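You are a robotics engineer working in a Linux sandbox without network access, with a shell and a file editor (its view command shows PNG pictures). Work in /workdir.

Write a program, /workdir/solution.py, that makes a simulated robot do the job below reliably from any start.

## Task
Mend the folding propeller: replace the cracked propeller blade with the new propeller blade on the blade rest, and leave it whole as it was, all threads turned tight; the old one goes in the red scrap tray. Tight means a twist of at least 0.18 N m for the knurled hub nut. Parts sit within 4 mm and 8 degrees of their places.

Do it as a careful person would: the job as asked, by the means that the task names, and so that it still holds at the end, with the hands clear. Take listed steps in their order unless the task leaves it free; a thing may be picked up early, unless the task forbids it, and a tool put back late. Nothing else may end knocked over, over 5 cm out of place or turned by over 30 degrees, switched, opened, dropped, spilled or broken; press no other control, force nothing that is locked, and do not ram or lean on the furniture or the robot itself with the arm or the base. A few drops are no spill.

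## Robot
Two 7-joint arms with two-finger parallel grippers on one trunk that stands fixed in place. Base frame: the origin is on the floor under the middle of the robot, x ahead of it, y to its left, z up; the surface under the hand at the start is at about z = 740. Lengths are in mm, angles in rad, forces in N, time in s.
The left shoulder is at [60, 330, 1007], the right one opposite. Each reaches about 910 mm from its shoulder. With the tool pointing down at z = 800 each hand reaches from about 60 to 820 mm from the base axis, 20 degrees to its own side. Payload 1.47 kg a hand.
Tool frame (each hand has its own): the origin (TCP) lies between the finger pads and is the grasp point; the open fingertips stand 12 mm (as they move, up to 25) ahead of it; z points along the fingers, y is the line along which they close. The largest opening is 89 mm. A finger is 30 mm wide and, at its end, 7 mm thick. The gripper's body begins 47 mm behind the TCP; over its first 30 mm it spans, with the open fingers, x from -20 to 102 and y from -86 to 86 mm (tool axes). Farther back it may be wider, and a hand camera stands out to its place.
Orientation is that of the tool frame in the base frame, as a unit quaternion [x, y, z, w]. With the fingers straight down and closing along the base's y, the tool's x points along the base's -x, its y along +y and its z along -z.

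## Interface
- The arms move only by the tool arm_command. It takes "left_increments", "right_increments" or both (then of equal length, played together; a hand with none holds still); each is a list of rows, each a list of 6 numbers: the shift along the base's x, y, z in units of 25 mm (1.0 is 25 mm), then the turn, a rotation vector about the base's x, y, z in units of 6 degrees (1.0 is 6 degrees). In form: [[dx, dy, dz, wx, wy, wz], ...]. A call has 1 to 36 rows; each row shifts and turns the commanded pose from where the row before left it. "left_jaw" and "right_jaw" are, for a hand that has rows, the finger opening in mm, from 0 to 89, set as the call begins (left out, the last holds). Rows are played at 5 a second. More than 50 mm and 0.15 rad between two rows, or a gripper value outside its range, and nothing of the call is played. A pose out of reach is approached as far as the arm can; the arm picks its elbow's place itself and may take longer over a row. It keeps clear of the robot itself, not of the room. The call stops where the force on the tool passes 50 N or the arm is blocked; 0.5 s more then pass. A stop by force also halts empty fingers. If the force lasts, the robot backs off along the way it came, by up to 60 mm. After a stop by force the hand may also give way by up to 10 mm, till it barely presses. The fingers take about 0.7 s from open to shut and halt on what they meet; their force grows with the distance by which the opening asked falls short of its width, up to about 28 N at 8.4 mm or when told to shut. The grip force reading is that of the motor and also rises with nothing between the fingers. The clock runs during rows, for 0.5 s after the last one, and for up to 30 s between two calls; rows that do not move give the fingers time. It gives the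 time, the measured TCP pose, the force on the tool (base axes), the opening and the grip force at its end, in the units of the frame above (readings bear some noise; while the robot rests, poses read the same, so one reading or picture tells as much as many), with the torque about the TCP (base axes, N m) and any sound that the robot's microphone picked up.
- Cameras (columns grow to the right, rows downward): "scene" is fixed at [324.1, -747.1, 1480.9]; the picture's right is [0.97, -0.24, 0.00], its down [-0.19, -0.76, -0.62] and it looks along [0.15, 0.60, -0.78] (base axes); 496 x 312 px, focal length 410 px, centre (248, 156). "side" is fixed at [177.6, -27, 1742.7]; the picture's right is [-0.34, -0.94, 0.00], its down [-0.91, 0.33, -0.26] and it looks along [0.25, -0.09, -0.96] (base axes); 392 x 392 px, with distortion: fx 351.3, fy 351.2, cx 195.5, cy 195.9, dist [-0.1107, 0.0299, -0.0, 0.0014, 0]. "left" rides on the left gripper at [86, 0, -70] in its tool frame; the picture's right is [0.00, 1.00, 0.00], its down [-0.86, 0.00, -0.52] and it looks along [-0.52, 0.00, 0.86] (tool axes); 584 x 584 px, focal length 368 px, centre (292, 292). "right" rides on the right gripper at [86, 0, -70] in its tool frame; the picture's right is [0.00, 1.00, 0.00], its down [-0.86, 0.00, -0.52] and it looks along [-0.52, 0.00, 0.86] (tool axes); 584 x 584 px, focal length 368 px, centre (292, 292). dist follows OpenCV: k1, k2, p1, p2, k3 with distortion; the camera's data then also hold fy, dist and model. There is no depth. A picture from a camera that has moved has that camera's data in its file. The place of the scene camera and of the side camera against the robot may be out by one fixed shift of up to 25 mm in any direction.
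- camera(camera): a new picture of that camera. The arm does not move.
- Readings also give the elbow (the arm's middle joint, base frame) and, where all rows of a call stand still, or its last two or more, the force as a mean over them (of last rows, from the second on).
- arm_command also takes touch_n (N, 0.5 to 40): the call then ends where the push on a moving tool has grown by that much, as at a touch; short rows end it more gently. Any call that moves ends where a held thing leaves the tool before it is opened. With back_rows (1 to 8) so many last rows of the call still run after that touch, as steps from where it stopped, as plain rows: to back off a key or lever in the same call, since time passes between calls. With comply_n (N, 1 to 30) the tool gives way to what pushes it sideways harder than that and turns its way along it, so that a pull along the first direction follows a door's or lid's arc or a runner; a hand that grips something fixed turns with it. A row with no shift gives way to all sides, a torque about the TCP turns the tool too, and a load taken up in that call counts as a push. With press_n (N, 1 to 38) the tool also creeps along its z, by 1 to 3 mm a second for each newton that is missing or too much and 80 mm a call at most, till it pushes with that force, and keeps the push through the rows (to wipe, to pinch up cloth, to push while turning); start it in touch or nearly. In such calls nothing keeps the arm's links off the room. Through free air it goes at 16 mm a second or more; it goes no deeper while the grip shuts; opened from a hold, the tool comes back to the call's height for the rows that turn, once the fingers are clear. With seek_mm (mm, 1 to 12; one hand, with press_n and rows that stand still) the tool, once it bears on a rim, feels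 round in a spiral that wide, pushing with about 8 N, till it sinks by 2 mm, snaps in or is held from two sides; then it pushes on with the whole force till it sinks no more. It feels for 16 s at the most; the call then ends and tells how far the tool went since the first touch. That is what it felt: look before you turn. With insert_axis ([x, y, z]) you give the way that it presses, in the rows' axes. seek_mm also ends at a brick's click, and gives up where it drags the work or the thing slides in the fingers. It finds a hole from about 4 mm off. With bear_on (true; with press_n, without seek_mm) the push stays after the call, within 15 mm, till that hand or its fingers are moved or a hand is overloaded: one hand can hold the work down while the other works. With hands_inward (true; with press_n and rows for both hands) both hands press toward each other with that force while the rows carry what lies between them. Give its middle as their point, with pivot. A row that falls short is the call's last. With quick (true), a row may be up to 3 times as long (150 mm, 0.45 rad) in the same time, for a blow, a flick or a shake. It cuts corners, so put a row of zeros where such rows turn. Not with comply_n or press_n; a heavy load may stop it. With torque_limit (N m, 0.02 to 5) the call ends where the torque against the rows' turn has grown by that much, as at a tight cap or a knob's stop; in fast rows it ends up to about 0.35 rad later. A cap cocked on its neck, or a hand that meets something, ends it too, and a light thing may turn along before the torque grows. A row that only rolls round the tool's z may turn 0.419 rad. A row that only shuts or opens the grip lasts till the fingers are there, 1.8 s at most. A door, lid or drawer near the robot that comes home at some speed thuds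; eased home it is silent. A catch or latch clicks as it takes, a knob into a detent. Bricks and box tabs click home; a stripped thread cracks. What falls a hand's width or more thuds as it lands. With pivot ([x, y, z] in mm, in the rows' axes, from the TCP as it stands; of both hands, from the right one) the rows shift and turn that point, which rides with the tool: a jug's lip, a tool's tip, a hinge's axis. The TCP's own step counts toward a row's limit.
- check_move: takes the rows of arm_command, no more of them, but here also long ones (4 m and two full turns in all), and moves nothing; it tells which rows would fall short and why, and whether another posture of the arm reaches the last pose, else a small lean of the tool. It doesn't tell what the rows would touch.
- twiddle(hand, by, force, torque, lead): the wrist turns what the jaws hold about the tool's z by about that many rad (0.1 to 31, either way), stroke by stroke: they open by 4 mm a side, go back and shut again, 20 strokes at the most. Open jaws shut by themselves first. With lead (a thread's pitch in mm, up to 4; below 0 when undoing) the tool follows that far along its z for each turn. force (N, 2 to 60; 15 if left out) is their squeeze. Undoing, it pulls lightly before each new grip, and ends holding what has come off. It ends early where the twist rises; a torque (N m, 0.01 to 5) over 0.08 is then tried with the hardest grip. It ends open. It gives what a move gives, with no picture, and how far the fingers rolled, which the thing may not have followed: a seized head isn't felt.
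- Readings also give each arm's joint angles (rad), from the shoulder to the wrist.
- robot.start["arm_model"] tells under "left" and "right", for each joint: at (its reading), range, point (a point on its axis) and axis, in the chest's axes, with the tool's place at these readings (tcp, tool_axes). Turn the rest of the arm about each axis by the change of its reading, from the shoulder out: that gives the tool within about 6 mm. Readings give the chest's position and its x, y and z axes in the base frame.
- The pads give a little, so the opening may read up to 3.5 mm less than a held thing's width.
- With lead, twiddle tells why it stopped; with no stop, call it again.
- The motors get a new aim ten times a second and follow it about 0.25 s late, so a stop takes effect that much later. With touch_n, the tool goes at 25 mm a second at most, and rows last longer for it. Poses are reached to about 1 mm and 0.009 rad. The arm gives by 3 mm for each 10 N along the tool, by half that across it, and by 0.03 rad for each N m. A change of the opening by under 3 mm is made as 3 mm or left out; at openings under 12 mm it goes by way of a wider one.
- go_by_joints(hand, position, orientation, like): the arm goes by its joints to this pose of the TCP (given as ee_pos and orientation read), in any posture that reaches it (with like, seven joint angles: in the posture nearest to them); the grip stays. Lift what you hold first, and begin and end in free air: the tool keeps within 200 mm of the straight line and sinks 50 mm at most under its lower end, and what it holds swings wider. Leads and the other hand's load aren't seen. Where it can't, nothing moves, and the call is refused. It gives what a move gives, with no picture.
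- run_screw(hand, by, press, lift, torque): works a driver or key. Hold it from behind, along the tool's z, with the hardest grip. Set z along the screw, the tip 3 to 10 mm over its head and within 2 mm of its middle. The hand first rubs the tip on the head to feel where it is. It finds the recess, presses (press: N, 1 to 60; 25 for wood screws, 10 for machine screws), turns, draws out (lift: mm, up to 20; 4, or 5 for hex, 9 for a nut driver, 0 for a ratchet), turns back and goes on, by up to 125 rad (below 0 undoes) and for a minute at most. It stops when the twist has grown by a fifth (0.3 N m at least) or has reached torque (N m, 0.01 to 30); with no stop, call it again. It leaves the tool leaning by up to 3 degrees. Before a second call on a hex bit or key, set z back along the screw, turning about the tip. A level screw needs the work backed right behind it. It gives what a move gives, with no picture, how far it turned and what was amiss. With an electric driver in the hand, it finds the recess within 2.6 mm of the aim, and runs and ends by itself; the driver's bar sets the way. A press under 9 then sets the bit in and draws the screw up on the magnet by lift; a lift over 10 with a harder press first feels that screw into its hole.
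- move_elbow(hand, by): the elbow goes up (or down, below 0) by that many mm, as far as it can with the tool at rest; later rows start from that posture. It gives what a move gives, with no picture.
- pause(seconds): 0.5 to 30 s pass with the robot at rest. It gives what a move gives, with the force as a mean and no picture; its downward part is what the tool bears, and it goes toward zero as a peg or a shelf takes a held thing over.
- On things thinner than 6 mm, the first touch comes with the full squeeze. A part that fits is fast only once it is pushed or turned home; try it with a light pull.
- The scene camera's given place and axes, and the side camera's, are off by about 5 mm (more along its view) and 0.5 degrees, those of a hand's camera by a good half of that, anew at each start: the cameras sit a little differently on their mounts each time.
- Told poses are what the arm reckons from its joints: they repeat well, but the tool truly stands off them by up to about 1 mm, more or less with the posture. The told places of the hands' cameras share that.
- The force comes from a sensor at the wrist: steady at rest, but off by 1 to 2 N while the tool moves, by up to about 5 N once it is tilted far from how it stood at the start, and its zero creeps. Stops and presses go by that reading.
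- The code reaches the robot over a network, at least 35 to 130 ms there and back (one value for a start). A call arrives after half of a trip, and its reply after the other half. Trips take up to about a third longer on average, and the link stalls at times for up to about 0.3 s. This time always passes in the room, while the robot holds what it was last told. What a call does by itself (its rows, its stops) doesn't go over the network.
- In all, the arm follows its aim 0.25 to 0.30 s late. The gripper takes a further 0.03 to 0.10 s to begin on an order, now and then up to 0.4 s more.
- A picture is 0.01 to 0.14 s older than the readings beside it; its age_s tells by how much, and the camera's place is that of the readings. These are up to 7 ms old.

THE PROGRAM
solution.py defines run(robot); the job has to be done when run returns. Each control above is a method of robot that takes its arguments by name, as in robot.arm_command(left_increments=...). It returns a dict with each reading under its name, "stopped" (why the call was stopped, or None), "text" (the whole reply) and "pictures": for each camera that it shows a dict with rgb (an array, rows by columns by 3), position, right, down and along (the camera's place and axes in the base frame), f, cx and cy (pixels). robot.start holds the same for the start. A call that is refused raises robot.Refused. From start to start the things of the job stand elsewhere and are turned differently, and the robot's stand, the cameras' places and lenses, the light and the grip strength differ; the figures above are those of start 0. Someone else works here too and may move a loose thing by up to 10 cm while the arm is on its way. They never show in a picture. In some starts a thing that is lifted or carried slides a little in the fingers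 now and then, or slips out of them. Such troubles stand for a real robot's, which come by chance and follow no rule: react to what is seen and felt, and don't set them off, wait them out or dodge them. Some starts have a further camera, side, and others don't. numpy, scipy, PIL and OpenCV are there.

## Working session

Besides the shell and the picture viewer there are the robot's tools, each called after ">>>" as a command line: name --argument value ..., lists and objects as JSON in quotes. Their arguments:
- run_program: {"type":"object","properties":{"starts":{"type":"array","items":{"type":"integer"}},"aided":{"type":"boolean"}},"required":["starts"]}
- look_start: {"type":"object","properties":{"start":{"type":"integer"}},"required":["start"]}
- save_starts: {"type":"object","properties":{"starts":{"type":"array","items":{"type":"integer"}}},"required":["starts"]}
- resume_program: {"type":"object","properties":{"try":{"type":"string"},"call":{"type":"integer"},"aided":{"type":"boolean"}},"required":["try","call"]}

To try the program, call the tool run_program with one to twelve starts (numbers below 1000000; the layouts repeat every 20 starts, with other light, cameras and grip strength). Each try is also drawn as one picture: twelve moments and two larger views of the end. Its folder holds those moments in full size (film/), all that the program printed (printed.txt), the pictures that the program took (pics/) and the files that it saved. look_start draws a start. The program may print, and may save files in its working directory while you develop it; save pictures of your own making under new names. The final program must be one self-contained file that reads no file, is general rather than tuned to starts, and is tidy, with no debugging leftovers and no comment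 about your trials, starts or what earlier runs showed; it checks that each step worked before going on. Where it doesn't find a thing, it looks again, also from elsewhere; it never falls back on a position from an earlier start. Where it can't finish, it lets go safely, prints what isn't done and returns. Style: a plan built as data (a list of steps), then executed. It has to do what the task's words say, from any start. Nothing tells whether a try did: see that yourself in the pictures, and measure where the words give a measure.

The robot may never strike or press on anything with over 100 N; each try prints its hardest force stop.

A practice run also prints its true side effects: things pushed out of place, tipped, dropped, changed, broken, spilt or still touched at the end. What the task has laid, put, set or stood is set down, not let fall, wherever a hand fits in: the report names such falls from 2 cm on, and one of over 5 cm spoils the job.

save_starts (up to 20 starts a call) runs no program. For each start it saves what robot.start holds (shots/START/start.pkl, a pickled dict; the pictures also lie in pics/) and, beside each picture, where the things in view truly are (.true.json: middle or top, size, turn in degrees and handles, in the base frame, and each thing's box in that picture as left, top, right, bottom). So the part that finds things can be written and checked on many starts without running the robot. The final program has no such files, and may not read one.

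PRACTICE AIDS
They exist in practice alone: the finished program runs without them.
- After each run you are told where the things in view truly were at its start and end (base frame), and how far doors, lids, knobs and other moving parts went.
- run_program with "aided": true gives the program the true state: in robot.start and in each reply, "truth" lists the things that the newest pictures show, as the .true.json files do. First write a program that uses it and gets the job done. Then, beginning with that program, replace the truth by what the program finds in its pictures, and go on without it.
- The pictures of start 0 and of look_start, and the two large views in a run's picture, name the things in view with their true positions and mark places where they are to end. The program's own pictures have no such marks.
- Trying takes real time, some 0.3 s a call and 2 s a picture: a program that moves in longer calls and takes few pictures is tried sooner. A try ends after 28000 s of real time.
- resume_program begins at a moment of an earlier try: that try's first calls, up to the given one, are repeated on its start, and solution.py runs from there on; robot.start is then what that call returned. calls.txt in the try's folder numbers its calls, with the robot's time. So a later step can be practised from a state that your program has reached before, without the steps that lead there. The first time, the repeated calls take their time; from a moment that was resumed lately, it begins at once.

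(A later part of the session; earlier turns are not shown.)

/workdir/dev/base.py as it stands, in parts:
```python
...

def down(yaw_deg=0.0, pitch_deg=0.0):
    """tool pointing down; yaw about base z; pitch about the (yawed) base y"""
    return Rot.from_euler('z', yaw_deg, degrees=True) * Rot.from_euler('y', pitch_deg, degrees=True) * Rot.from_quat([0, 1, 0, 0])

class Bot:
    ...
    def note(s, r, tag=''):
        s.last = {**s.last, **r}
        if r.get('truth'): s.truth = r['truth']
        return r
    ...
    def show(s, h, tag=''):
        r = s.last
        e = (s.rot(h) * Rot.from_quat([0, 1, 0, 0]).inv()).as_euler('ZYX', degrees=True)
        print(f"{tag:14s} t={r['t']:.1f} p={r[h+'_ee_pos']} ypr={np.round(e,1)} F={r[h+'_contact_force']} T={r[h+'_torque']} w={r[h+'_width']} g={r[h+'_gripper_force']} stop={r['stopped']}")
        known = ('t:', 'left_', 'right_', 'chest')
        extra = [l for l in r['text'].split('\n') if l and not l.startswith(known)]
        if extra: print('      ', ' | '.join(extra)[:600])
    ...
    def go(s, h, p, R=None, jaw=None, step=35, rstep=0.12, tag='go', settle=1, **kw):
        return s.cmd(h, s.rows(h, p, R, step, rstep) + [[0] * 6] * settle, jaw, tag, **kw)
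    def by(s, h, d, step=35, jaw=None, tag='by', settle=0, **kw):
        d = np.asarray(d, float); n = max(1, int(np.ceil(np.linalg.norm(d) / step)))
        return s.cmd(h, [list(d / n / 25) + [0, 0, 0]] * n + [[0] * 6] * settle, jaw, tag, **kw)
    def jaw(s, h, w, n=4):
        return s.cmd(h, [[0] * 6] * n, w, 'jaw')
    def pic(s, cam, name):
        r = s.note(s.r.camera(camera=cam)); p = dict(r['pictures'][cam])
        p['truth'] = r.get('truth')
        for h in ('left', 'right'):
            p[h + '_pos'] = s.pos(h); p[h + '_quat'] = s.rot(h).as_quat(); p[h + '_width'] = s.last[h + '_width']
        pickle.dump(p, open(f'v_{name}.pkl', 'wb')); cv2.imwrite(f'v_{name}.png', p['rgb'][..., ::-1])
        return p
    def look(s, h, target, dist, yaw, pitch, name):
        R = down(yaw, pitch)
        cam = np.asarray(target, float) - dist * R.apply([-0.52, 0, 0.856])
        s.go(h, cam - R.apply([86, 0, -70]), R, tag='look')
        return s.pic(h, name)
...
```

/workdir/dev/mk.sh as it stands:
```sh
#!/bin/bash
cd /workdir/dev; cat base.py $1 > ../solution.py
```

>>> run_program --starts '[0]' --aided true

```text
start 0: the program ran to its end; ended at 26 s after 21 calls; force stops 0; side effects: none; picture: runs/002_start0/film.png
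truly, at the start (base frame, mm): motor stand middle [456.0, -118.0, 795.0], turned -82.0 degrees; propeller blade middle [375.0, -393.0, 753.0], turned -88.0 degrees; propeller blade middle [441.0, -12.0, 804.0], turned 98.0 degrees; blade clamp middle [456.0, -118.0, 817.0], turned -82.0 degrees; spinner cap middle [456.0, -118.0, 842.0], turned -82.0 degrees; cracked propeller blade middle [470.0, -224.0, 804.0], turned -82.0 degrees; red scrap tray top [395.0, 152.0, 744.0], turned -78.0 degrees; red scrap tray middle [395.0, 152.0, 755.0], turned -78.0 degrees; blade rest middle [375.0, -398.0, 751.0], turned -88.0 degrees
truly, at the end (base frame, mm): motor stand middle [456.0, -118.0, 795.0], turned -82.0 degrees; propeller blade middle [375.0, -393.0, 753.0], turned -88.0 degrees; propeller blade middle [441.0, -12.0, 804.0], turned 98.0 degrees; blade clamp middle [456.0, -118.0, 817.0], turned -82.0 degrees; spinner cap middle [456.0, -118.0, 842.0], turned -82.0 degrees; cracked propeller blade middle [470.0, -224.0, 804.0], turned -82.0 degrees; red scrap tray top [395.0, 152.0, 744.0], turned -78.0 degrees; blade rest middle [375.0, -398.0, 751.0], turned -88.0 degrees; red scrap tray middle [395.0, 152.0, 755.0], turned -78.0 degrees; leaflet middle [780.0, -247.0, 873.0], turned -90.0 degrees
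] w=88.9 g=0.0 stop=None
       left joints allow a turn about the tool's z of: [1.571, -6.283]
look           t=4.5 p=[573.3, -129.9, 1029.2] ypr=[ -0.2 -25.   -0.3] F=[-0.8, 0.8, -0.5] T=[-0.1, -0.14, -0.04] w=88.9 g=0.1 stop=None
       right joints allow a turn about the tool's z of: [5.585, -1.047]
look           t=6.6 p=[692.7, -29.9, 989.6] ypr=[ -0.2 -25.    0.2] F=[-0.8, 1.0, -0.5] T=[-0.14, -0.13, -0.06] w=88.9 g=0.1 stop=None
       right joints allow a turn about the tool's z of: [6.283, -0.349]
look           t=8.8 p=[692.8, -230.9, 989.9] ypr=[  0.1 -25.1   0.2] F=[-0.4, 0.9, 0.1] T=[-0.12, -0.05, -0.06] w=88.9 g=0.1 stop=None
       right joints allow a turn about the tool's z of: [6.283, 0.0]
go             t=11.6 p=[399.3, -149.5, 999.8] ypr=[ 0.2 -0.1 -0. ] F=[-0.3, -0.1, 0.0] T=[0.02, -0.03, 0.0] w=88.9 g=0.1 stop=None
       right joints allow a turn about the tool's z of: [6.283, -0.524]
look           t=12.9 p=[423.5, -122.9, 941.4] ypr=[ 7.8  0.2 -0.2] F=[0.0, 0.1, -0.4] T=[-0.02, 0.0, 0.0] w=88.9 g=0.1 stop=None
       right joints allow a turn about the tool's z of: [5.76, -0.349]
look           t=14.9 p=[489.7, -113.3, 942.6] ypr=[ 8.  30.   0.1] F=[0.2, -0.6, 0.0] T=[0.08, 0.03, -0.04] w=88.9 g=0.0 stop=None
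       right joints allow a turn about the tool's z of: [6.283, 0.0]
look           t=17.8 p=[381.9, -129.0, 897.7] ypr=[  8.1 -30.4  -0.1] F=[-0.7, 0.8, -0.3] T=[-0.11, -0.11, -0.06] w=88.9 g=0.0 stop=None
       right joints allow a turn about the tool's z of: [6.283, -1.222]
go             t=19.8 p=[399.8, -249.8, 981.0] ypr=[-0.1  0.3  0.2] F=[-0.5, 0.1, 0.0] T=[-0.02, -0.07, 0.0] w=88.9 g=0.0 stop=None
       right joints allow a turn about the tool's z of: [6.283, -1.222]
look           t=21.8 p=[357.3, -392.9, 853.8] ypr=[-0.   0.1 -0.3] F=[-0.1, 0.1, -0.5] T=[-0.02, -0.02, 0.01] w=88.9 g=0.1 stop=None
       right joints allow a turn about the tool's z of: [6.283, -0.524]
look           t=23.4 p=[321.9, -392.4, 838.0] ypr=[  0.  -22.   -0.2] F=[-0.8, 1.0, -0.2] T=[-0.13, -0.11, -0.05] w=88.9 g=0.0 stop=None
       right hand out of reach, approached as far as the arm can: row 4 (row 4: the arm would meet the robot's body; short by 4.0 mm and 0.035 rad) | right joints allow a turn about the tool's z of: [0.0, -0.349]
look           t=26.1 p=[411.0, -393.6, 850.0] ypr=[ 0.3 30.1  0.5] F=[0.6, -0.7, -0.1] T=[0.09, 0.08, -0.04] w=88.9 g=0.1 stop=None
       right joints allow a turn about the tool's z of: [6.283, -0.698]
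```

```bash
cd /workdir/runs/002_start0; ls; head -c 1500 printed.txt; cat > /workdir/dev/mont.py <<'E'
import sys,cv2,numpy as np
out=sys.argv[1]; n=int(sys.argv[2]); sc=float(sys.argv[3]); fs=sys.argv[4:]
ims=[]
for f in fs:
    im=cv2.imread(f); im=cv2.resize(im,None,fx=sc,fy=sc,interpolation=cv2.INTER_CUBIC if sc>1 else cv2.INTER_AREA)
    cv2.putText(im,'/'.join(f.split('/')[-2:])[-40:],(4,16),0,.5,(0,255,255),1); ims.append(im)
H=max(i.shape[0] for i in ims);W=max(i.shape[1] for i in ims)
ims=[cv2.copyMakeBorder(i,0,H-i.shape[0],0,W-i.shape[1],0) for i in ims]
while len(ims)%n: ims.append(np.zeros_like(ims[0]))
cv2.imwrite(out,np.vstack([np.hstack(ims[i:i+n]) for i in range(0,len(ims),n)]))
E
python3 /workdir/dev/mont.py /tmp/a.png 3 1 $(find . -name 'v_*.png' | sort)
```

```text
calls.txt
film
film.png
pics
printed.txt
solution.py
v_hub0.pkl
v_hub0.png
v_hub1.pkl
v_hub1.png
v_hub2.pkl
v_hub2.png
v_leaf0.pkl
v_leaf0.png
v_leaf1.pkl
v_leaf1.png
v_leaf2.pkl
v_leaf2.png
v_new0.pkl
v_new0.png
v_new1.pkl
v_new1.png
v_new2.pkl
v_new2.png
[{'name': 'motor stand', 'centre': [456.0, -118.0, 795.0], 'size': [160.0, 110.0, 110.0], 'yaw': -82.0, 'tilt': 0, 'foot_top_z': [740.0, 850.0]}, {'name': 'propeller blade', 'centre': [375.0, -393.0, 753.0], 'size': [181.0, 31.0, 12.0], 'yaw': -88.0, 'tilt': 3, 'foot_top_z': [744.0, 761.0]}, {'name': 'propeller blade', 'centre': [441.0, -12.0, 804.0], 'size': [181.0, 31.0, 12.0], 'yaw': 98.0, 'tilt': 0, 'foot_top_z': [798.0, 810.0]}, {'name': 'blade clamp', 'centre': [456.0, -118.0, 817.0], 'size': [72.0, 44.0, 14.0], 'yaw': -82.0, 'tilt': 0, 'foot_top_z': [810.0, 824.0]}, {'name': 'spinner cap', 'centre': [456.0, -118.0, 842.0], 'size': [44.0, 44.0, 47.0], 'yaw': -82.0, 'tilt': 0, 'foot_top_z': [818.0, 865.0]}, {'name': 'cracked propeller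 blade', 'centre': [470.0, -224.0, 804.0], 'size': [181.0, 31.0, 12.0], 'yaw': -82.0, 'tilt': 0, 'foot_top_z': [798.0, 810.0]}, {'name': 'red scrap tray', 'top': [395.0, 152.0, 744.0], 'size': [230.0, 90.0], 'yaw': -78.0}, {'name': 'red scrap tray', 'centre': [395.0, 152.0, 755.0], 'size': [240.0, 100.0, 30.0], 'yaw': -78.0, 'tilt': 0, 'foot_top_z': [740.0, 770.0]}, {'name': 'blade rest', 'centre': [375.0, -398.0, 751.0], 'size': [220.0, 60.0, 23.0], 'yaw': -88.0, 'tilt': 0, 'foot_top_z': [740.0, 763.0]}]
go             t=2.3 p=[349.8, 299.7, 1049.9] ypr=[0.1 0.1 0. ] F=[0.0, 0.0, 0.1] T=[0.0, 0.01, 0.0] w=88.9 g=0.0 stop=None
       left joints allow a turn about the tool's z of: [1.571, -6.283]
look           t=4.5 p=[573.3, -129.9, 1029.2
```

View /tmp/a.png

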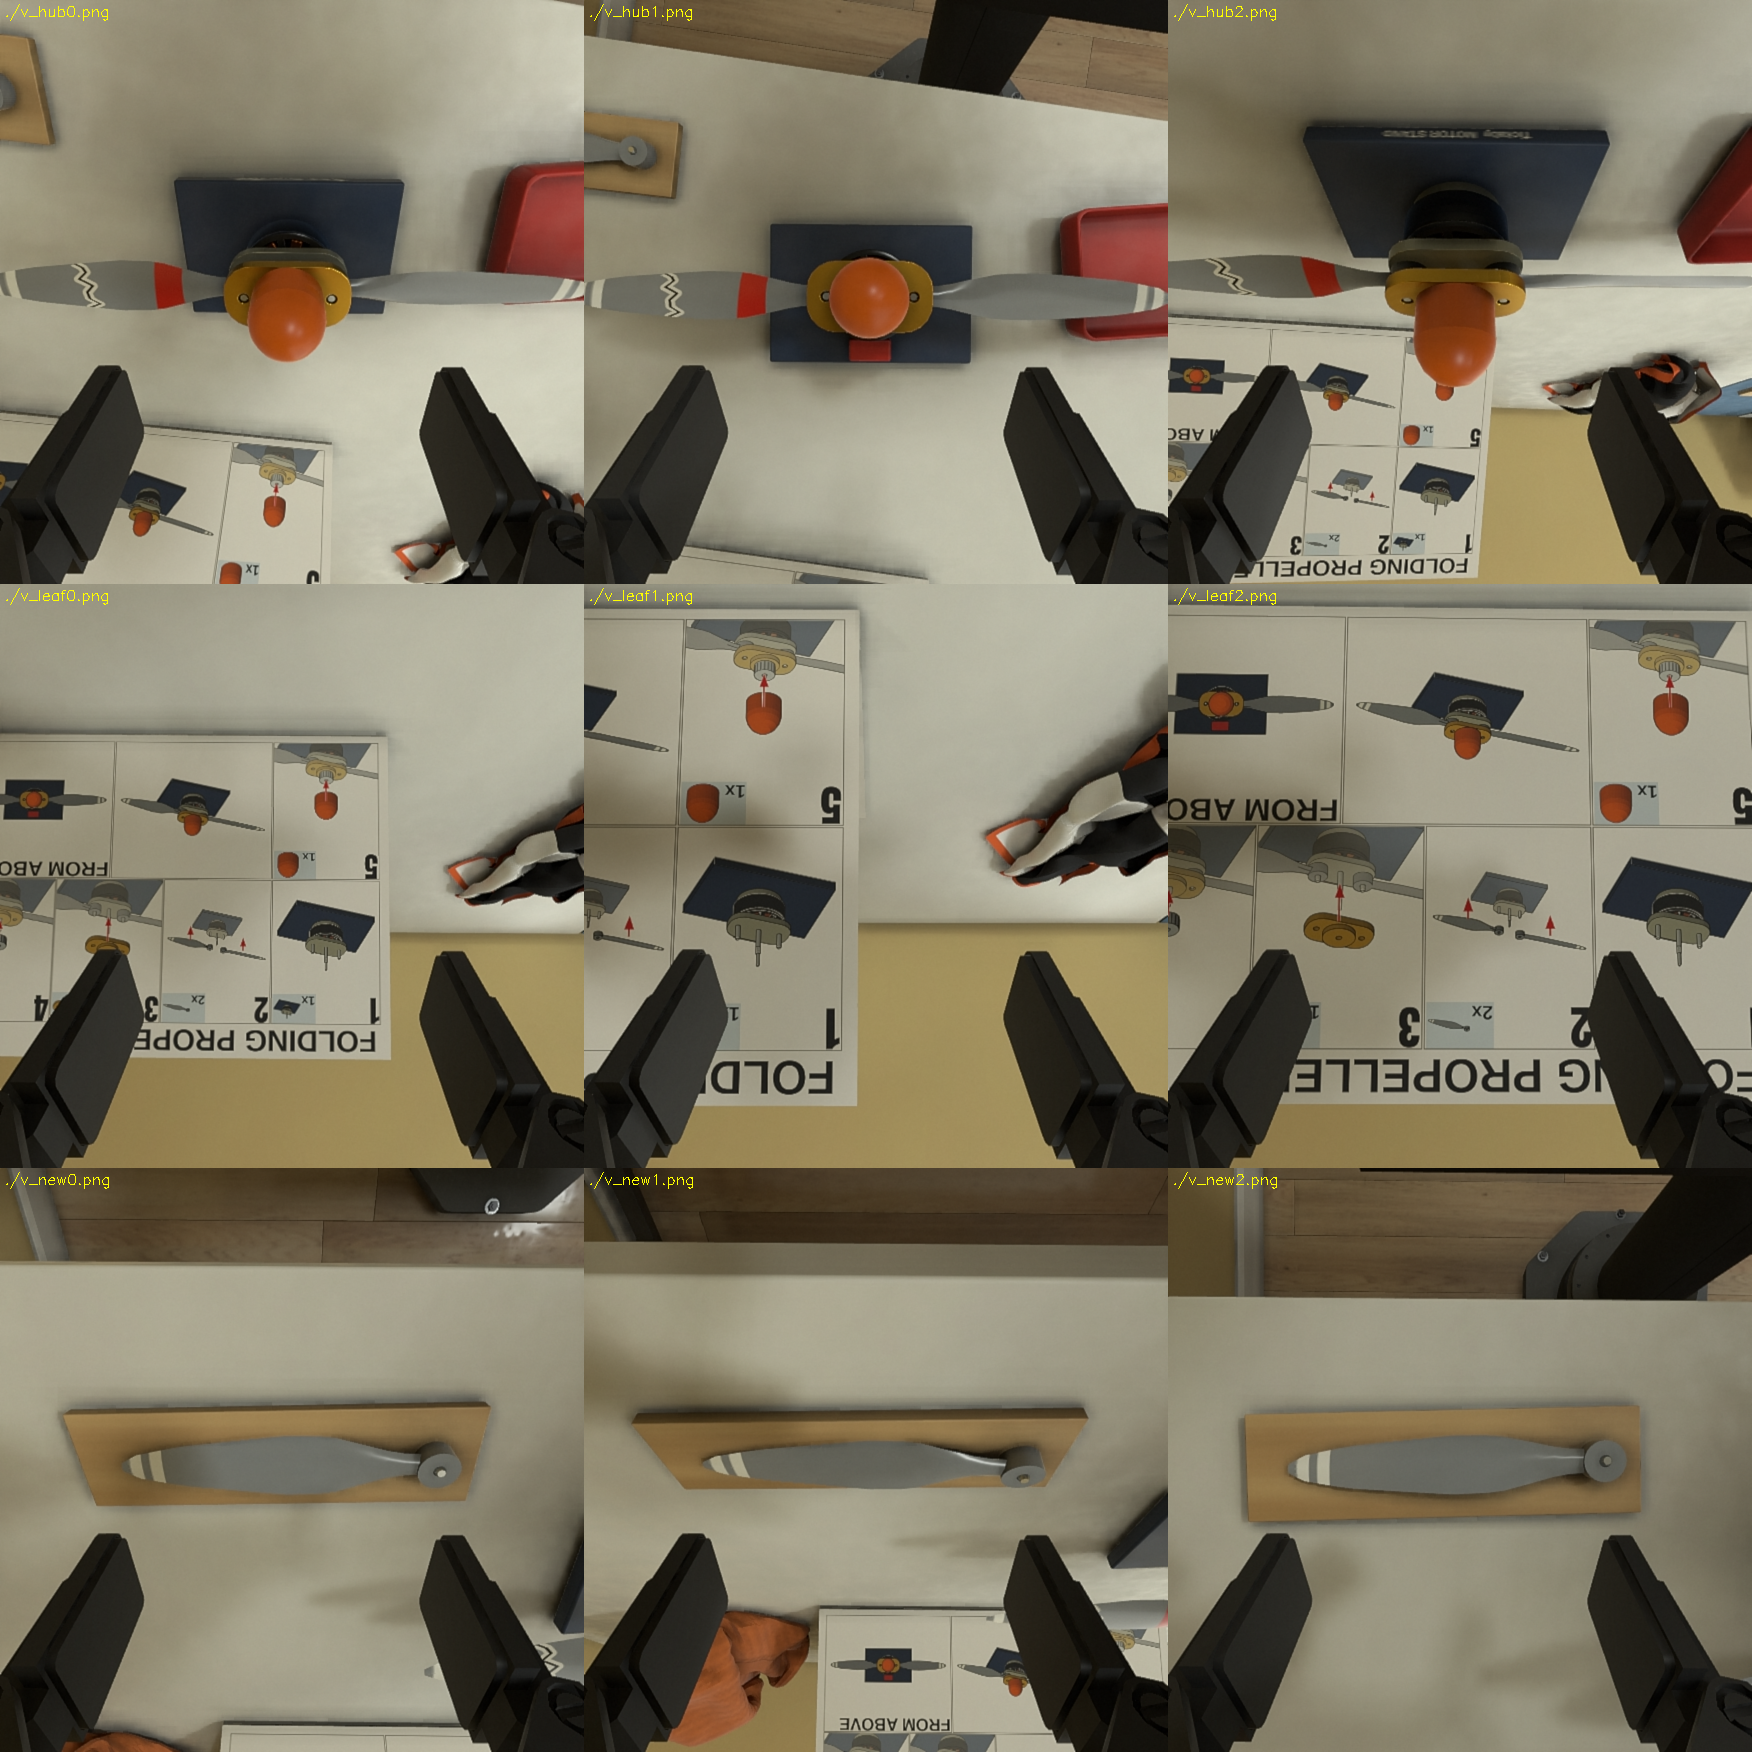

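```bash
cd /workdir/runs/002_start0; python3 -c "
import cv2,numpy as np
a=cv2.imread('v_leaf2.png')[::-1,::-1]
a=cv2.resize(a[100:560],None,fx=3,fy=3,interpolation=cv2.INTER_CUBIC)
cv2.imwrite('/tmp/a.png',a)
"; cat printed.txt | head -8 | cut -c1-250; cat calls.txt | head -5 | cut -c1-300; ls pics | head
```

```text
[{'name': 'motor stand', 'centre': [456.0, -118.0, 795.0], 'size': [160.0, 110.0, 110.0], 'yaw': -82.0, 'tilt': 0, 'foot_top_z': [740.0, 850.0]}, {'name': 'propeller blade', 'centre': [375.0, -393.0, 753.0], 'size': [181.0, 31.0, 12.0], 'yaw': -88.0,
go             t=2.3 p=[349.8, 299.7, 1049.9] ypr=[0.1 0.1 0. ] F=[0.0, 0.0, 0.1] T=[0.0, 0.01, 0.0] w=88.9 g=0.0 stop=None
       left joints allow a turn about the tool's z of: [1.571, -6.283]
look           t=4.5 p=[573.3, -129.9, 1029.2] ypr=[ -0.2 -25.   -0.3] F=[-0.8, 0.8, -0.5] T=[-0.1, -0.14, -0.04] w=88.9 g=0.1 stop=None
       right joints allow a turn about the tool's z of: [5.585, -1.047]
look           t=6.6 p=[692.7, -29.9, 989.6] ypr=[ -0.2 -25.    0.2] F=[-0.8, 1.0, -0.5] T=[-0.14, -0.13, -0.06] w=88.9 g=0.1 stop=None
       right joints allow a turn about the tool's z of: [6.283, -0.349]
look           t=8.8 p=[692.8, -230.9, 989.9] ypr=[  0.1 -25.1   0.2] F=[-0.4, 0.9, 0.1] T=[-0.12, -0.05, -0.06] w=88.9 g=0.1 stop=None
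1 2.3 s arm_command
2 4.5 s arm_command
3 4.7 s camera
4 6.6 s arm_command
5 6.7 s camera
000_left.json
000_left.png
000_right.json
000_right.png
000_scene.json
000_scene.png
000_side.json
000_side.png
003_right.json
003_right.png
```

View /tmp/a.png

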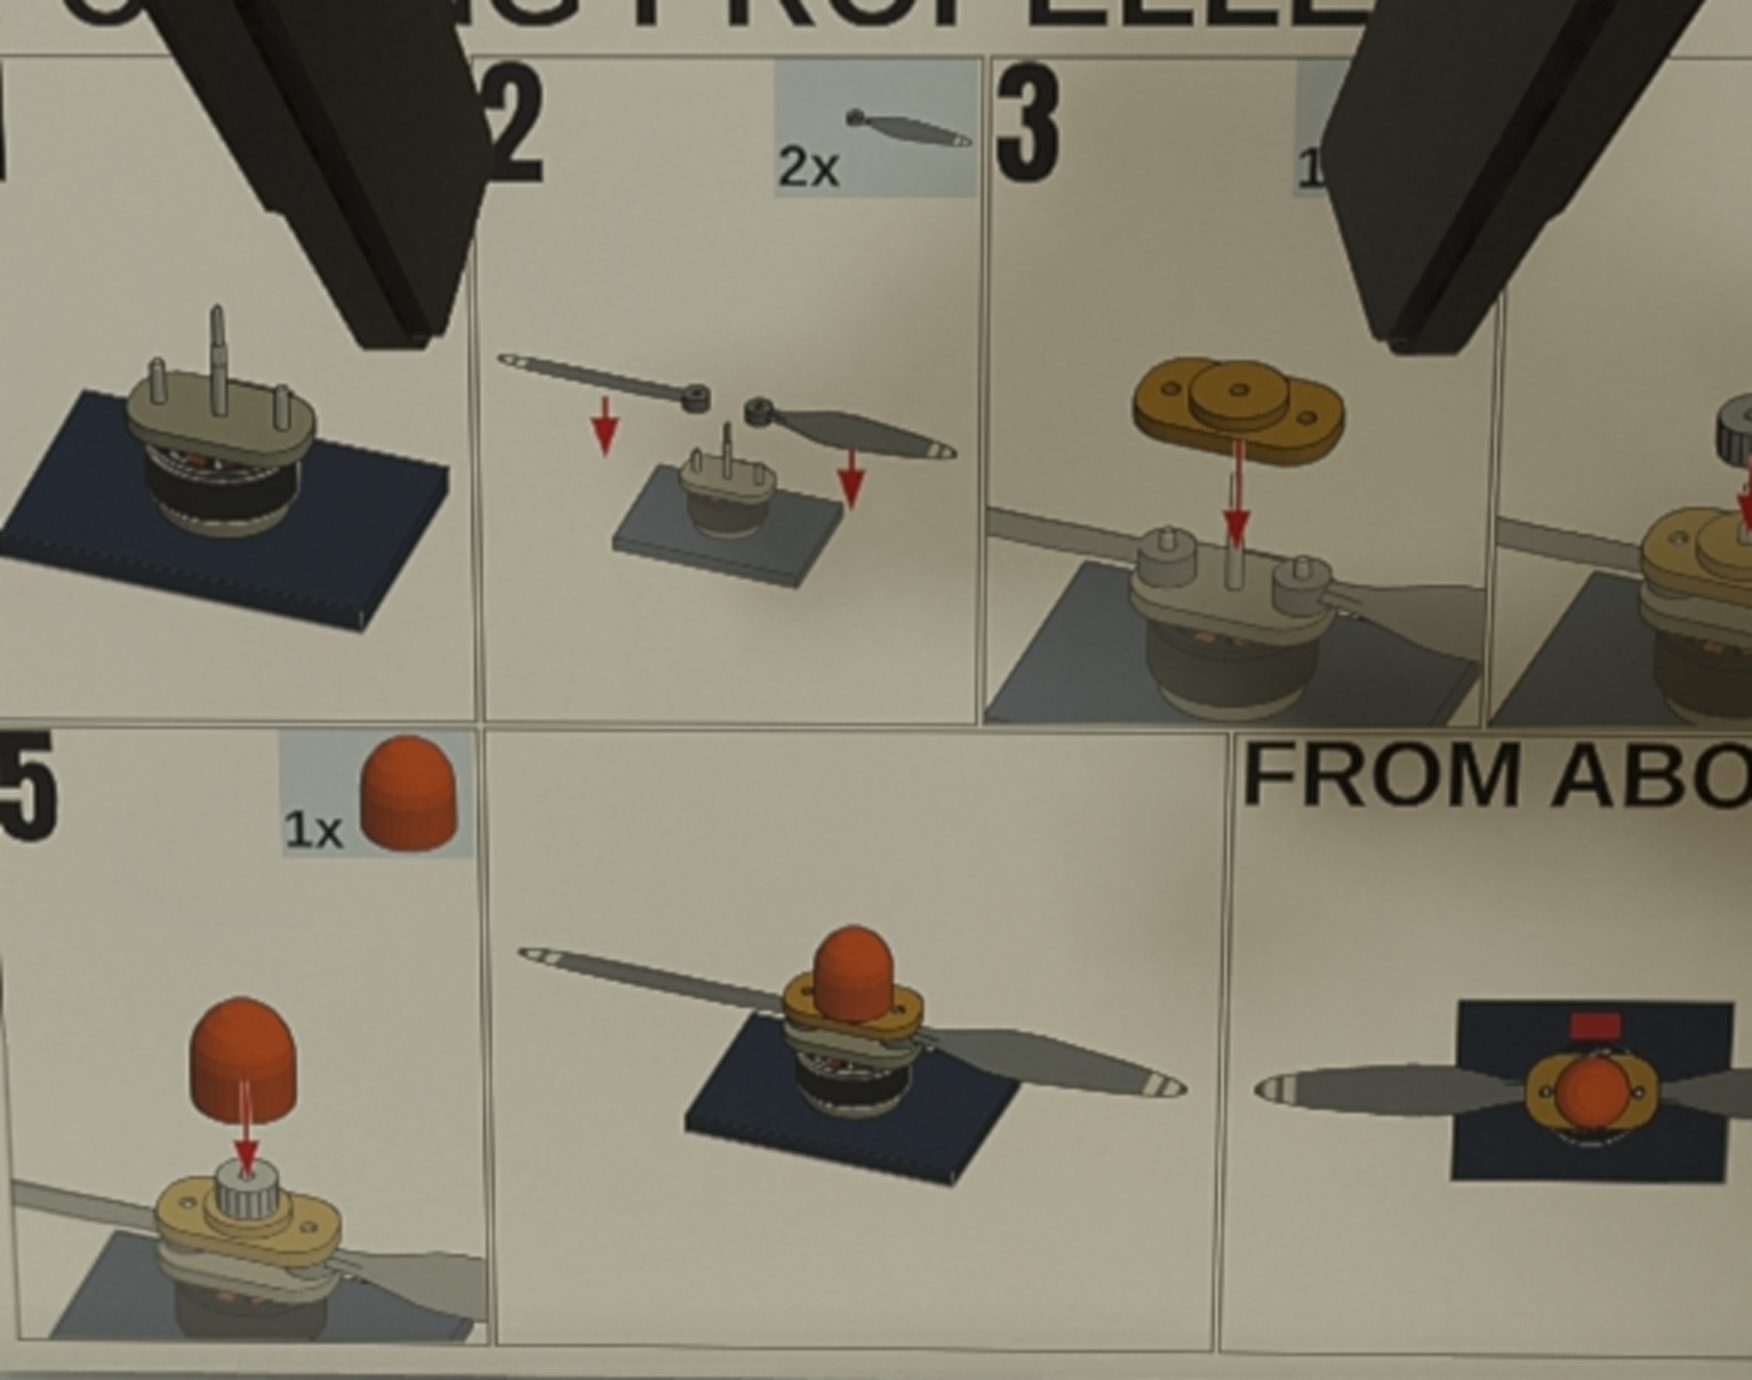

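```bash
cd /workdir/dev; python3 - <<'E'
s=open('base.py').read()
s=s.replace("known = ('t:', 'left_', 'right_', 'chest')","known = ('t:', 'left_', 'right_', 'chest', 'left joints', 'right joints')")
s+='''
    def tr(s, tag=''):
        for t in s.truth:
            if 'size' in t and 'centre' in t and t['name'] not in ('leaflet', 'blade rest', 'red scrap tray'):
                print('   TRUE', tag, t['name'], t['centre'], t['size'], t['yaw'], t['tilt'], t['foot_top_z'], {k: v for k, v in t.items() if k not in ('name','centre','size','yaw','tilt','foot_top_z','box')})
'''
open('base.py','w').write(s)
E
cat > e2.py <<'E'
def run(robot):
    b = Bot(robot); h = 'right'
    b.go('left', [350, 300, 1050])
    R = down(-82)
    b.go(h, [456, -118, 930], R, jaw=70)
    b.pic(h, 'a0')
    b.go(h, [456, -118, 846], R, step=15)
    b.pic(h, 'a1')
    b.jaw(h, 0, 5)
    b.pic(h, 'a2')
    for i in range(8):
        b.by(h, [0, 0, 2.0], step=1.0, settle=2)
    b.by(h, [0, 0, 50], step=10)
    b.pic(h, 'a3'); b.tr()
    b.go(h, [560, -30, 900], R)
    b.go(h, [560, -30, 780], R, step=20)
    b.by(h, [0, 0, -20], step=2, touch_n=3)
    b.pic(h, 'a4')
    b.jaw(h, 70)
    b.go(h, [560, -30, 930], R)
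    b.pic(h, 'a5'); b.tr()
    b.go(h, [456, -118, 930], R)
    b.pic(h, 'a6'); b.tr()
    b.go(h, [456, -118, 880], R)
    b.pic(h, 'a7'); b.tr()
    b.look(h, [456, -118, 825], 170, -82, 30, 'a8')
E
./mk.sh e2.py
```

```text
(no output)
```

>>> run_program --starts '[0]' --aided true

```text
start 0: the program ran to its end; ended at 39 s after 30 calls; force stops 0; side effects: none; picture: runs/003_start0/film.png
truly, at the start (base frame, mm): motor stand middle [456.0, -118.0, 795.0], turned -82.0 degrees; propeller blade middle [375.0, -393.0, 753.0], turned -88.0 degrees; propeller blade middle [441.0, -12.0, 804.0], turned 98.0 degrees; blade clamp middle [456.0, -118.0, 817.0], turned -82.0 degrees; spinner cap middle [456.0, -118.0, 842.0], turned -82.0 degrees; cracked propeller blade middle [470.0, -224.0, 804.0], turned -82.0 degrees; red scrap tray top [395.0, 152.0, 744.0], turned -78.0 degrees; red scrap tray middle [395.0, 152.0, 755.0], turned -78.0 degrees; blade rest middle [375.0, -398.0, 751.0], turned -88.0 degrees
truly, at the end (base frame, mm): motor stand middle [456.0, -118.0, 795.0], turned -82.0 degrees; propeller blade middle [375.0, -393.0, 753.0], turned -88.0 degrees; propeller blade middle [441.0, -12.0, 804.0], turned 98.0 degrees; blade clamp middle [456.0, -118.0, 817.0], turned -82.0 degrees; knurled hub nut middle [456.0, -118.0, 831.0], turned -82.0 degrees; spinner cap middle [560.0, -29.0, 763.0], turned -82.0 degrees; cracked propeller blade middle [470.0, -224.0, 804.0], turned -82.0 degrees; red scrap tray top [395.0, 152.0, 744.0], turned -78.0 degrees; blade rest middle [375.0, -398.0, 751.0], turned -88.0 degrees; leaflet middle [780.0, -247.0, 873.0], turned -90.0 degrees; red scrap tray middle [395.0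, 152.0, 755.0], turned -78.0 degrees
9 g=0.1 stop=None
go             t=34.0 p=[559.3, -30.5, 930.5] ypr=[-82.   0.   0.] F=[-0.3, 0.0, 0.1] T=[0.0, -0.05, 0.0] w=69.9 g=0.1 stop=None
   TRUE  motor stand [456.0, -118.0, 795.0] [160.0, 110.0, 110.0] -82.0 0 [740.0, 850.0] {}
   TRUE  propeller blade [375.0, -393.0, 753.0] [181.0, 31.0, 12.0] -88.0 3 [744.0, 761.0] {}
   TRUE  propeller blade [441.0, -12.0, 804.0] [181.0, 31.0, 12.0] 98.0 0 [798.0, 810.0] {}
   TRUE  blade clamp [456.0, -118.0, 817.0] [72.0, 44.0, 14.0] -82.0 0 [810.0, 824.0] {}
   TRUE  knurled hub nut [456.0, -118.0, 831.0] [26.0, 26.0, 15.0] -82.0 0 [824.0, 839.0] {}
   TRUE  spinner cap [560.0, -29.0, 763.0] [44.0, 44.0, 47.0] -82.0 0 [740.0, 787.0] {}
   TRUE  cracked propeller blade [470.0, -224.0, 804.0] [181.0, 31.0, 12.0] -82.0 0 [798.0, 810.0] {}
go             t=35.8 p=[456.0, -117.0, 929.4] ypr=[-82.   0.   0.] F=[-0.3, 0.0, -0.1] T=[0.0, -0.04, 0.0] w=69.9 g=0.1 stop=None
   TRUE  motor stand [456.0, -118.0, 795.0] [160.0, 110.0, 110.0] -82.0 0 [740.0, 850.0] {}
   TRUE  propeller blade [375.0, -393.0, 753.0] [181.0, 31.0, 12.0] -88.0 3 [744.0, 761.0] {}
   TRUE  propeller blade [441.0, -12.0, 804.0] [181.0, 31.0, 12.0] 98.0 0 [798.0, 810.0] {}
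   TRUE  blade clamp [456.0, -118.0, 817.0] [72.0, 44.0, 14.0] -82.0 0 [810.0, 824.0] {}
   TRUE  knurled hub nut [456.0, -118.0, 831.0] [26.0, 26.0, 15.0] -82.0 0 [824.0, 839.0] {}
   TRUE  spinner cap [560.0, -29.0, 763.0] [44.0, 44.0, 47.0] -82.0 0 [740.0, 787.0] {}
   TRUE  cracked propeller blade [470.0, -224.0, 804.0] [181.0, 31.0, 12.0] -82.0 0 [798.0, 810.0] {}
go             t=37.2 p=[455.9, -118.8, 879.9] ypr=[-82.   -0.1  -0.1] F=[-0.2, 0.2, -0.1] T=[-0.03, -0.04, 0.0] w=69.9 g=0.1 stop=None
   TRUE  motor stand [456.0, -118.0, 795.0] [160.0, 110.0, 110.0] -82.0 0 [740.0, 850.0] {}
   TRUE  propeller blade [375.0, -393.0, 753.0] [181.0, 31.0, 12.0] -88.0 3 [744.0, 761.0] {}
   TRUE  propeller blade [441.0, -12.0, 804.0] [181.0, 31.0, 12.0] 98.0 0 [798.0, 810.0] {}
   TRUE  blade clamp [456.0, -118.0, 817.0] [72.0, 44.0, 14.0] -82.0 0 [810.0, 824.0] {}
   TRUE  knurled hub nut [456.0, -118.0, 831.0] [26.0, 26.0, 15.0] -82.0 0 [824.0, 839.0] {}
   TRUE  spinner cap [560.0, -29.0, 763.0] [44.0, 44.0, 47.0] -82.0 0 [740.0, 787.0] {}
   TRUE  cracked propeller blade [470.0, -224.0, 804.0] [181.0, 31.0, 12.0] -82.0 0 [798.0, 810.0] {}
look           t=39.2 p=[461.3, -153.1, 891.6] ypr=[-81.8  30.1   0. ] F=[-0.3, -0.9, 0.2] T=[0.1, -0.03, -0.03] w=69.9 g=0.0 stop=None
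```

```bash
cd /workdir/runs/003_start0; grep -v TRUE printed.txt | cut -c1-220; python3 /workdir/dev/mont.py /tmp/a.png 3 1 $(ls v_*.png)
```

```text
go             t=2.3 p=[349.8, 299.7, 1049.9] ypr=[0.1 0.1 0. ] F=[0.0, 0.0, 0.1] T=[0.0, 0.01, 0.0] w=88.9 g=0.0 stop=None
go             t=5.5 p=[455.8, -117.3, 929.1] ypr=[-82.1  -0.1  -0.1] F=[0.0, 0.0, -0.2] T=[0.0, 0.0, 0.0] w=69.9 g=0.1 stop=None
go             t=7.8 p=[455.8, -118.9, 846.2] ypr=[-82.   0.   0.] F=[-0.3, 0.0, 0.0] T=[0.0, -0.04, 0.0] w=69.9 g=0.1 stop=None
jaw            t=10.0 p=[455.3, -118.6, 846.4] ypr=[-82.1  -0.    0.2] F=[0.6, -0.4, 0.1] T=[0.0, -0.03, 0.0] w=43.9 g=28.0 stop=None
       heard: pop
by             t=11.6 p=[456.0, -118.6, 847.9] ypr=[-82.   -0.    0.2] F=[-0.1, -0.6, -0.2] T=[0.03, -0.06, 0.0] w=43.9 g=27.6 stop=None
by             t=13.1 p=[455.8, -118.4, 850.5] ypr=[-82.1  -0.    0.2] F=[-0.2, -0.2, -0.3] T=[0.02, -0.03, 0.0] w=43.9 g=27.6 stop=None
by             t=14.6 p=[455.6, -118.7, 852.7] ypr=[-82.1  -0.    0.2] F=[-0.3, -0.1, -0.4] T=[0.02, -0.04, 0.0] w=43.9 g=27.9 stop=None
by             t=16.0 p=[455.7, -118.9, 854.1] ypr=[-82.1  -0.    0.2] F=[-0.3, 0.1, -0.5] T=[-0.01, -0.05, 0.0] w=43.9 g=27.9 stop=None
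by             t=17.5 p=[455.6, -118.2, 856.1] ypr=[-82.1  -0.    0.2] F=[-0.2, 0.1, -0.4] T=[-0.02, -0.03, 0.0] w=43.9 g=27.5 stop=None
by             t=19.0 p=[455.6, -118.2, 858.3] ypr=[-82.1  -0.    0.2] F=[-0.4, -0.1, -0.3] T=[0.01, -0.05, 0.0] w=43.9 g=27.7 stop=None
by             t=20.4 p=[455.3, -118.3, 860.4] ypr=[-82.1  -0.    0.2] F=[-0.2, 0.2, -0.1] T=[-0.03, -0.03, 0.0] w=43.9 g=28.1 stop=None
by             t=21.9 p=[455.3, -118.4, 862.3] ypr=[-82.1  -0.    0.2] F=[-0.2, 0.2, -0.4] T=[-0.04, -0.03, 0.0] w=43.9 g=28.0 stop=None
by             t=23.6 p=[456.1, -118.4, 912.1] ypr=[-82.1  -0.    0.2] F=[0.0, 0.0, -0.1] T=[-0.01, 0.0, 0.0] w=43.9 g=27.6 stop=None
go             t=25.4 p=[559.3, -29.8, 900.0] ypr=[-82.   0.   0.] F=[-0.1, -0.1, -0.2] T=[0.02, -0.02, 0.0] w=43.9 g=28.0 stop=None
go             t=27.6 p=[560.1, -30.3, 780.2] ypr=[-82.   -0.2  -0. ] F=[-0.3, -0.1, -0.3] T=[0.01, -0.04, 0.01] w=43.9 g=27.3 stop=None
by             t=30.1 p=[560.8, -29.9, 767.8] ypr=[-82.   0.   0.] F=[-0.1, -0.2, 0.0] T=[0.02, -0.03, 0.0] w=43.9 g=27.5 stop=stopped in row 9 (right hand): the force on the tool changed by as much as was asked; the com
       stopped in row 9 (right hand): the force on the tool changed by as much as was asked; the commanded pose now lies on the row's line, as far along as the tool got
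jaw            t=32.1 p=[560.8, -29.9, 767.8] ypr=[-82.   0.   0.] F=[-0.1, 0.0, -0.1] T=[-0.01, -0.01, 0.0] w=69.9 g=0.1 stop=None
go             t=34.0 p=[559.3, -30.5, 930.5] ypr=[-82.   0.   0.] F=[-0.3, 0.0, 0.1] T=[0.0, -0.05, 0.0] w=69.9 g=0.1 stop=None
go             t=35.8 p=[456.0, -117.0, 929.4] ypr=[-82.   0.   0.] F=[-0.3, 0.0, -0.1] T=[0.0, -0.04, 0.0] w=69.9 g=0.1 stop=None
go             t=37.2 p=[455.9, -118.8, 879.9] ypr=[-82.   -0.1  -0.1] F=[-0.2, 0.2, -0.1] T=[-0.03, -0.04, 0.0] w=69.9 g=0.1 stop=None
look           t=39.2 p=[461.3, -153.1, 891.6] ypr=[-81.8  30.1   0. ] F=[-0.3, -0.9, 0.2] T=[0.1, -0.03, -0.03] w=69.9 g=0.0 stop=None
```

View /tmp/a.png

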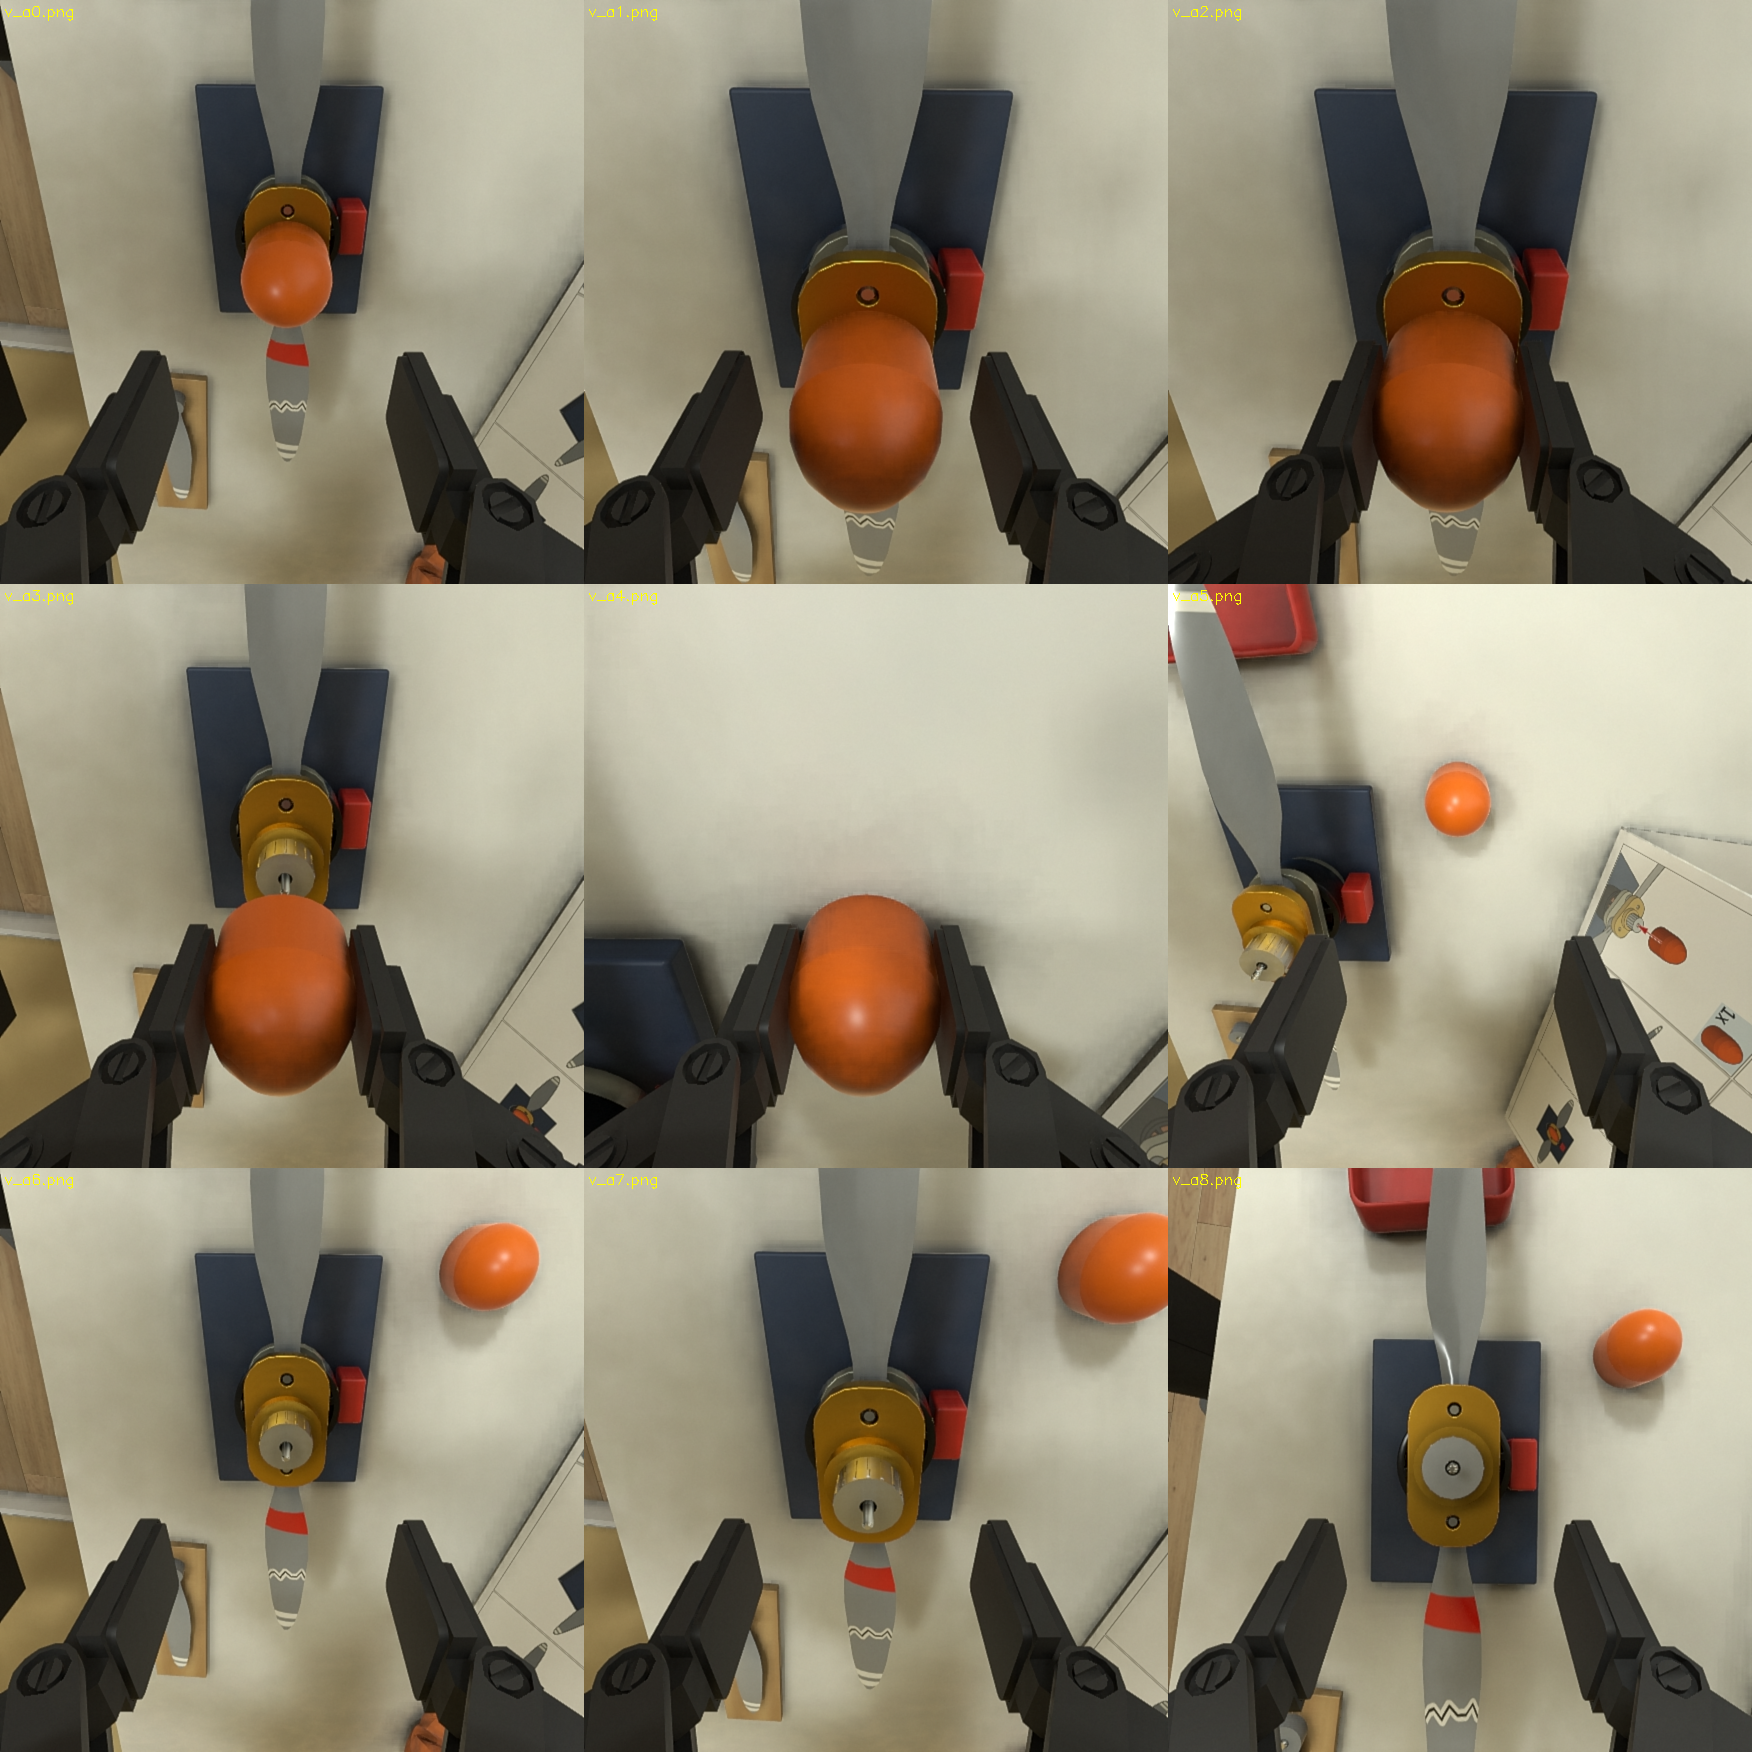

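```bash
cd /workdir/dev; python3 - <<'E'
s=open('base.py').read()
s=s.replace("def down(","LOG = open('log.txt', 'w')\ndef print(*a):\n    LOG.write(' '.join(str(x) for x in a) + '\\n'); LOG.flush()\n\ndef down(",1)
s=s.replace("def tr(s, tag=''):","def tr(s, *names, tag=''):").replace("and t['name'] not in ('leaflet', 'blade rest', 'red scrap tray')","and any(n in t['name'] for n in names)")
s+='''
    def tw(s, h, **kw):
        r = s.note(s.r.twiddle(hand=h, **kw)); s.show(h, 'twiddle'); print('      keys', {k: v for k, v in r.items() if not k.startswith(('left_', 'right_', 'chest', 'text', 'truth', 'pictures'))}); return r
'''
open('base.py','w').write(s)
E
cat > e3.py <<'E'
def run(robot):
    b = Bot(robot); h = 'right'
    R = down(-82)
    b.go(h, [456, -118, 900], R, jaw=45)
    b.go(h, [456, -118, 851], R, step=15)
    b.pic(h, 'b0')
    for i in range(6):
        r = b.tw(h, by=-6.28, force=25, lead=-1.0, torque=0.6)
        b.pic(h, f'b{i+1}'); b.tr('nut', 'stand', 'clamp')
        if b.last['right_width'] < 27: break
E
./mk.sh e3.py
```

```text
(no output)
```

>>> resume_program --try "003_start0" --call 30 --aided true

```text
start 0: the program ran to its end; ended at 245 s after 15 calls; force stops 0; side effects: none; picture: runs/004_start0/film.png
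truly, at the start (base frame, mm): motor stand middle [456.0, -118.0, 795.0], turned -82.0 degrees; propeller blade middle [375.0, -393.0, 753.0], turned -88.0 degrees; propeller blade middle [441.0, -12.0, 804.0], turned 98.0 degrees; blade clamp middle [456.0, -118.0, 817.0], turned -82.0 degrees; spinner cap middle [456.0, -118.0, 842.0], turned -82.0 degrees; cracked propeller blade middle [470.0, -224.0, 804.0], turned -82.0 degrees; red scrap tray top [395.0, 152.0, 744.0], turned -78.0 degrees; red scrap tray middle [395.0, 152.0, 755.0], turned -78.0 degrees; blade rest middle [375.0, -398.0, 751.0], turned -88.0 degrees
truly, at the end (base frame, mm): motor stand middle [456.0, -118.0, 795.0], turned -82.0 degrees; propeller blade middle [375.0, -393.0, 753.0], turned -88.0 degrees; propeller blade middle [441.0, -12.0, 804.0], turned 98.0 degrees; blade clamp middle [456.0, -118.0, 817.0], turned -82.0 degrees; knurled hub nut middle [456.0, -118.0, 837.0], turned -86.0 degrees; spinner cap middle [560.0, -29.0, 763.0], turned -82.0 degrees; cracked propeller blade middle [470.0, -224.0, 804.0], turned -82.0 degrees; red scrap tray top [395.0, 152.0, 744.0], turned -78.0 degrees; red scrap tray middle [395.0, 152.0, 755.0], turned -78.0 degrees; blade rest middle [375.0, -398.0, 751.0], turned -88.0 degrees; leaflet middle [780.0, -247.0, 873.0], turned -90.0 degrees
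```

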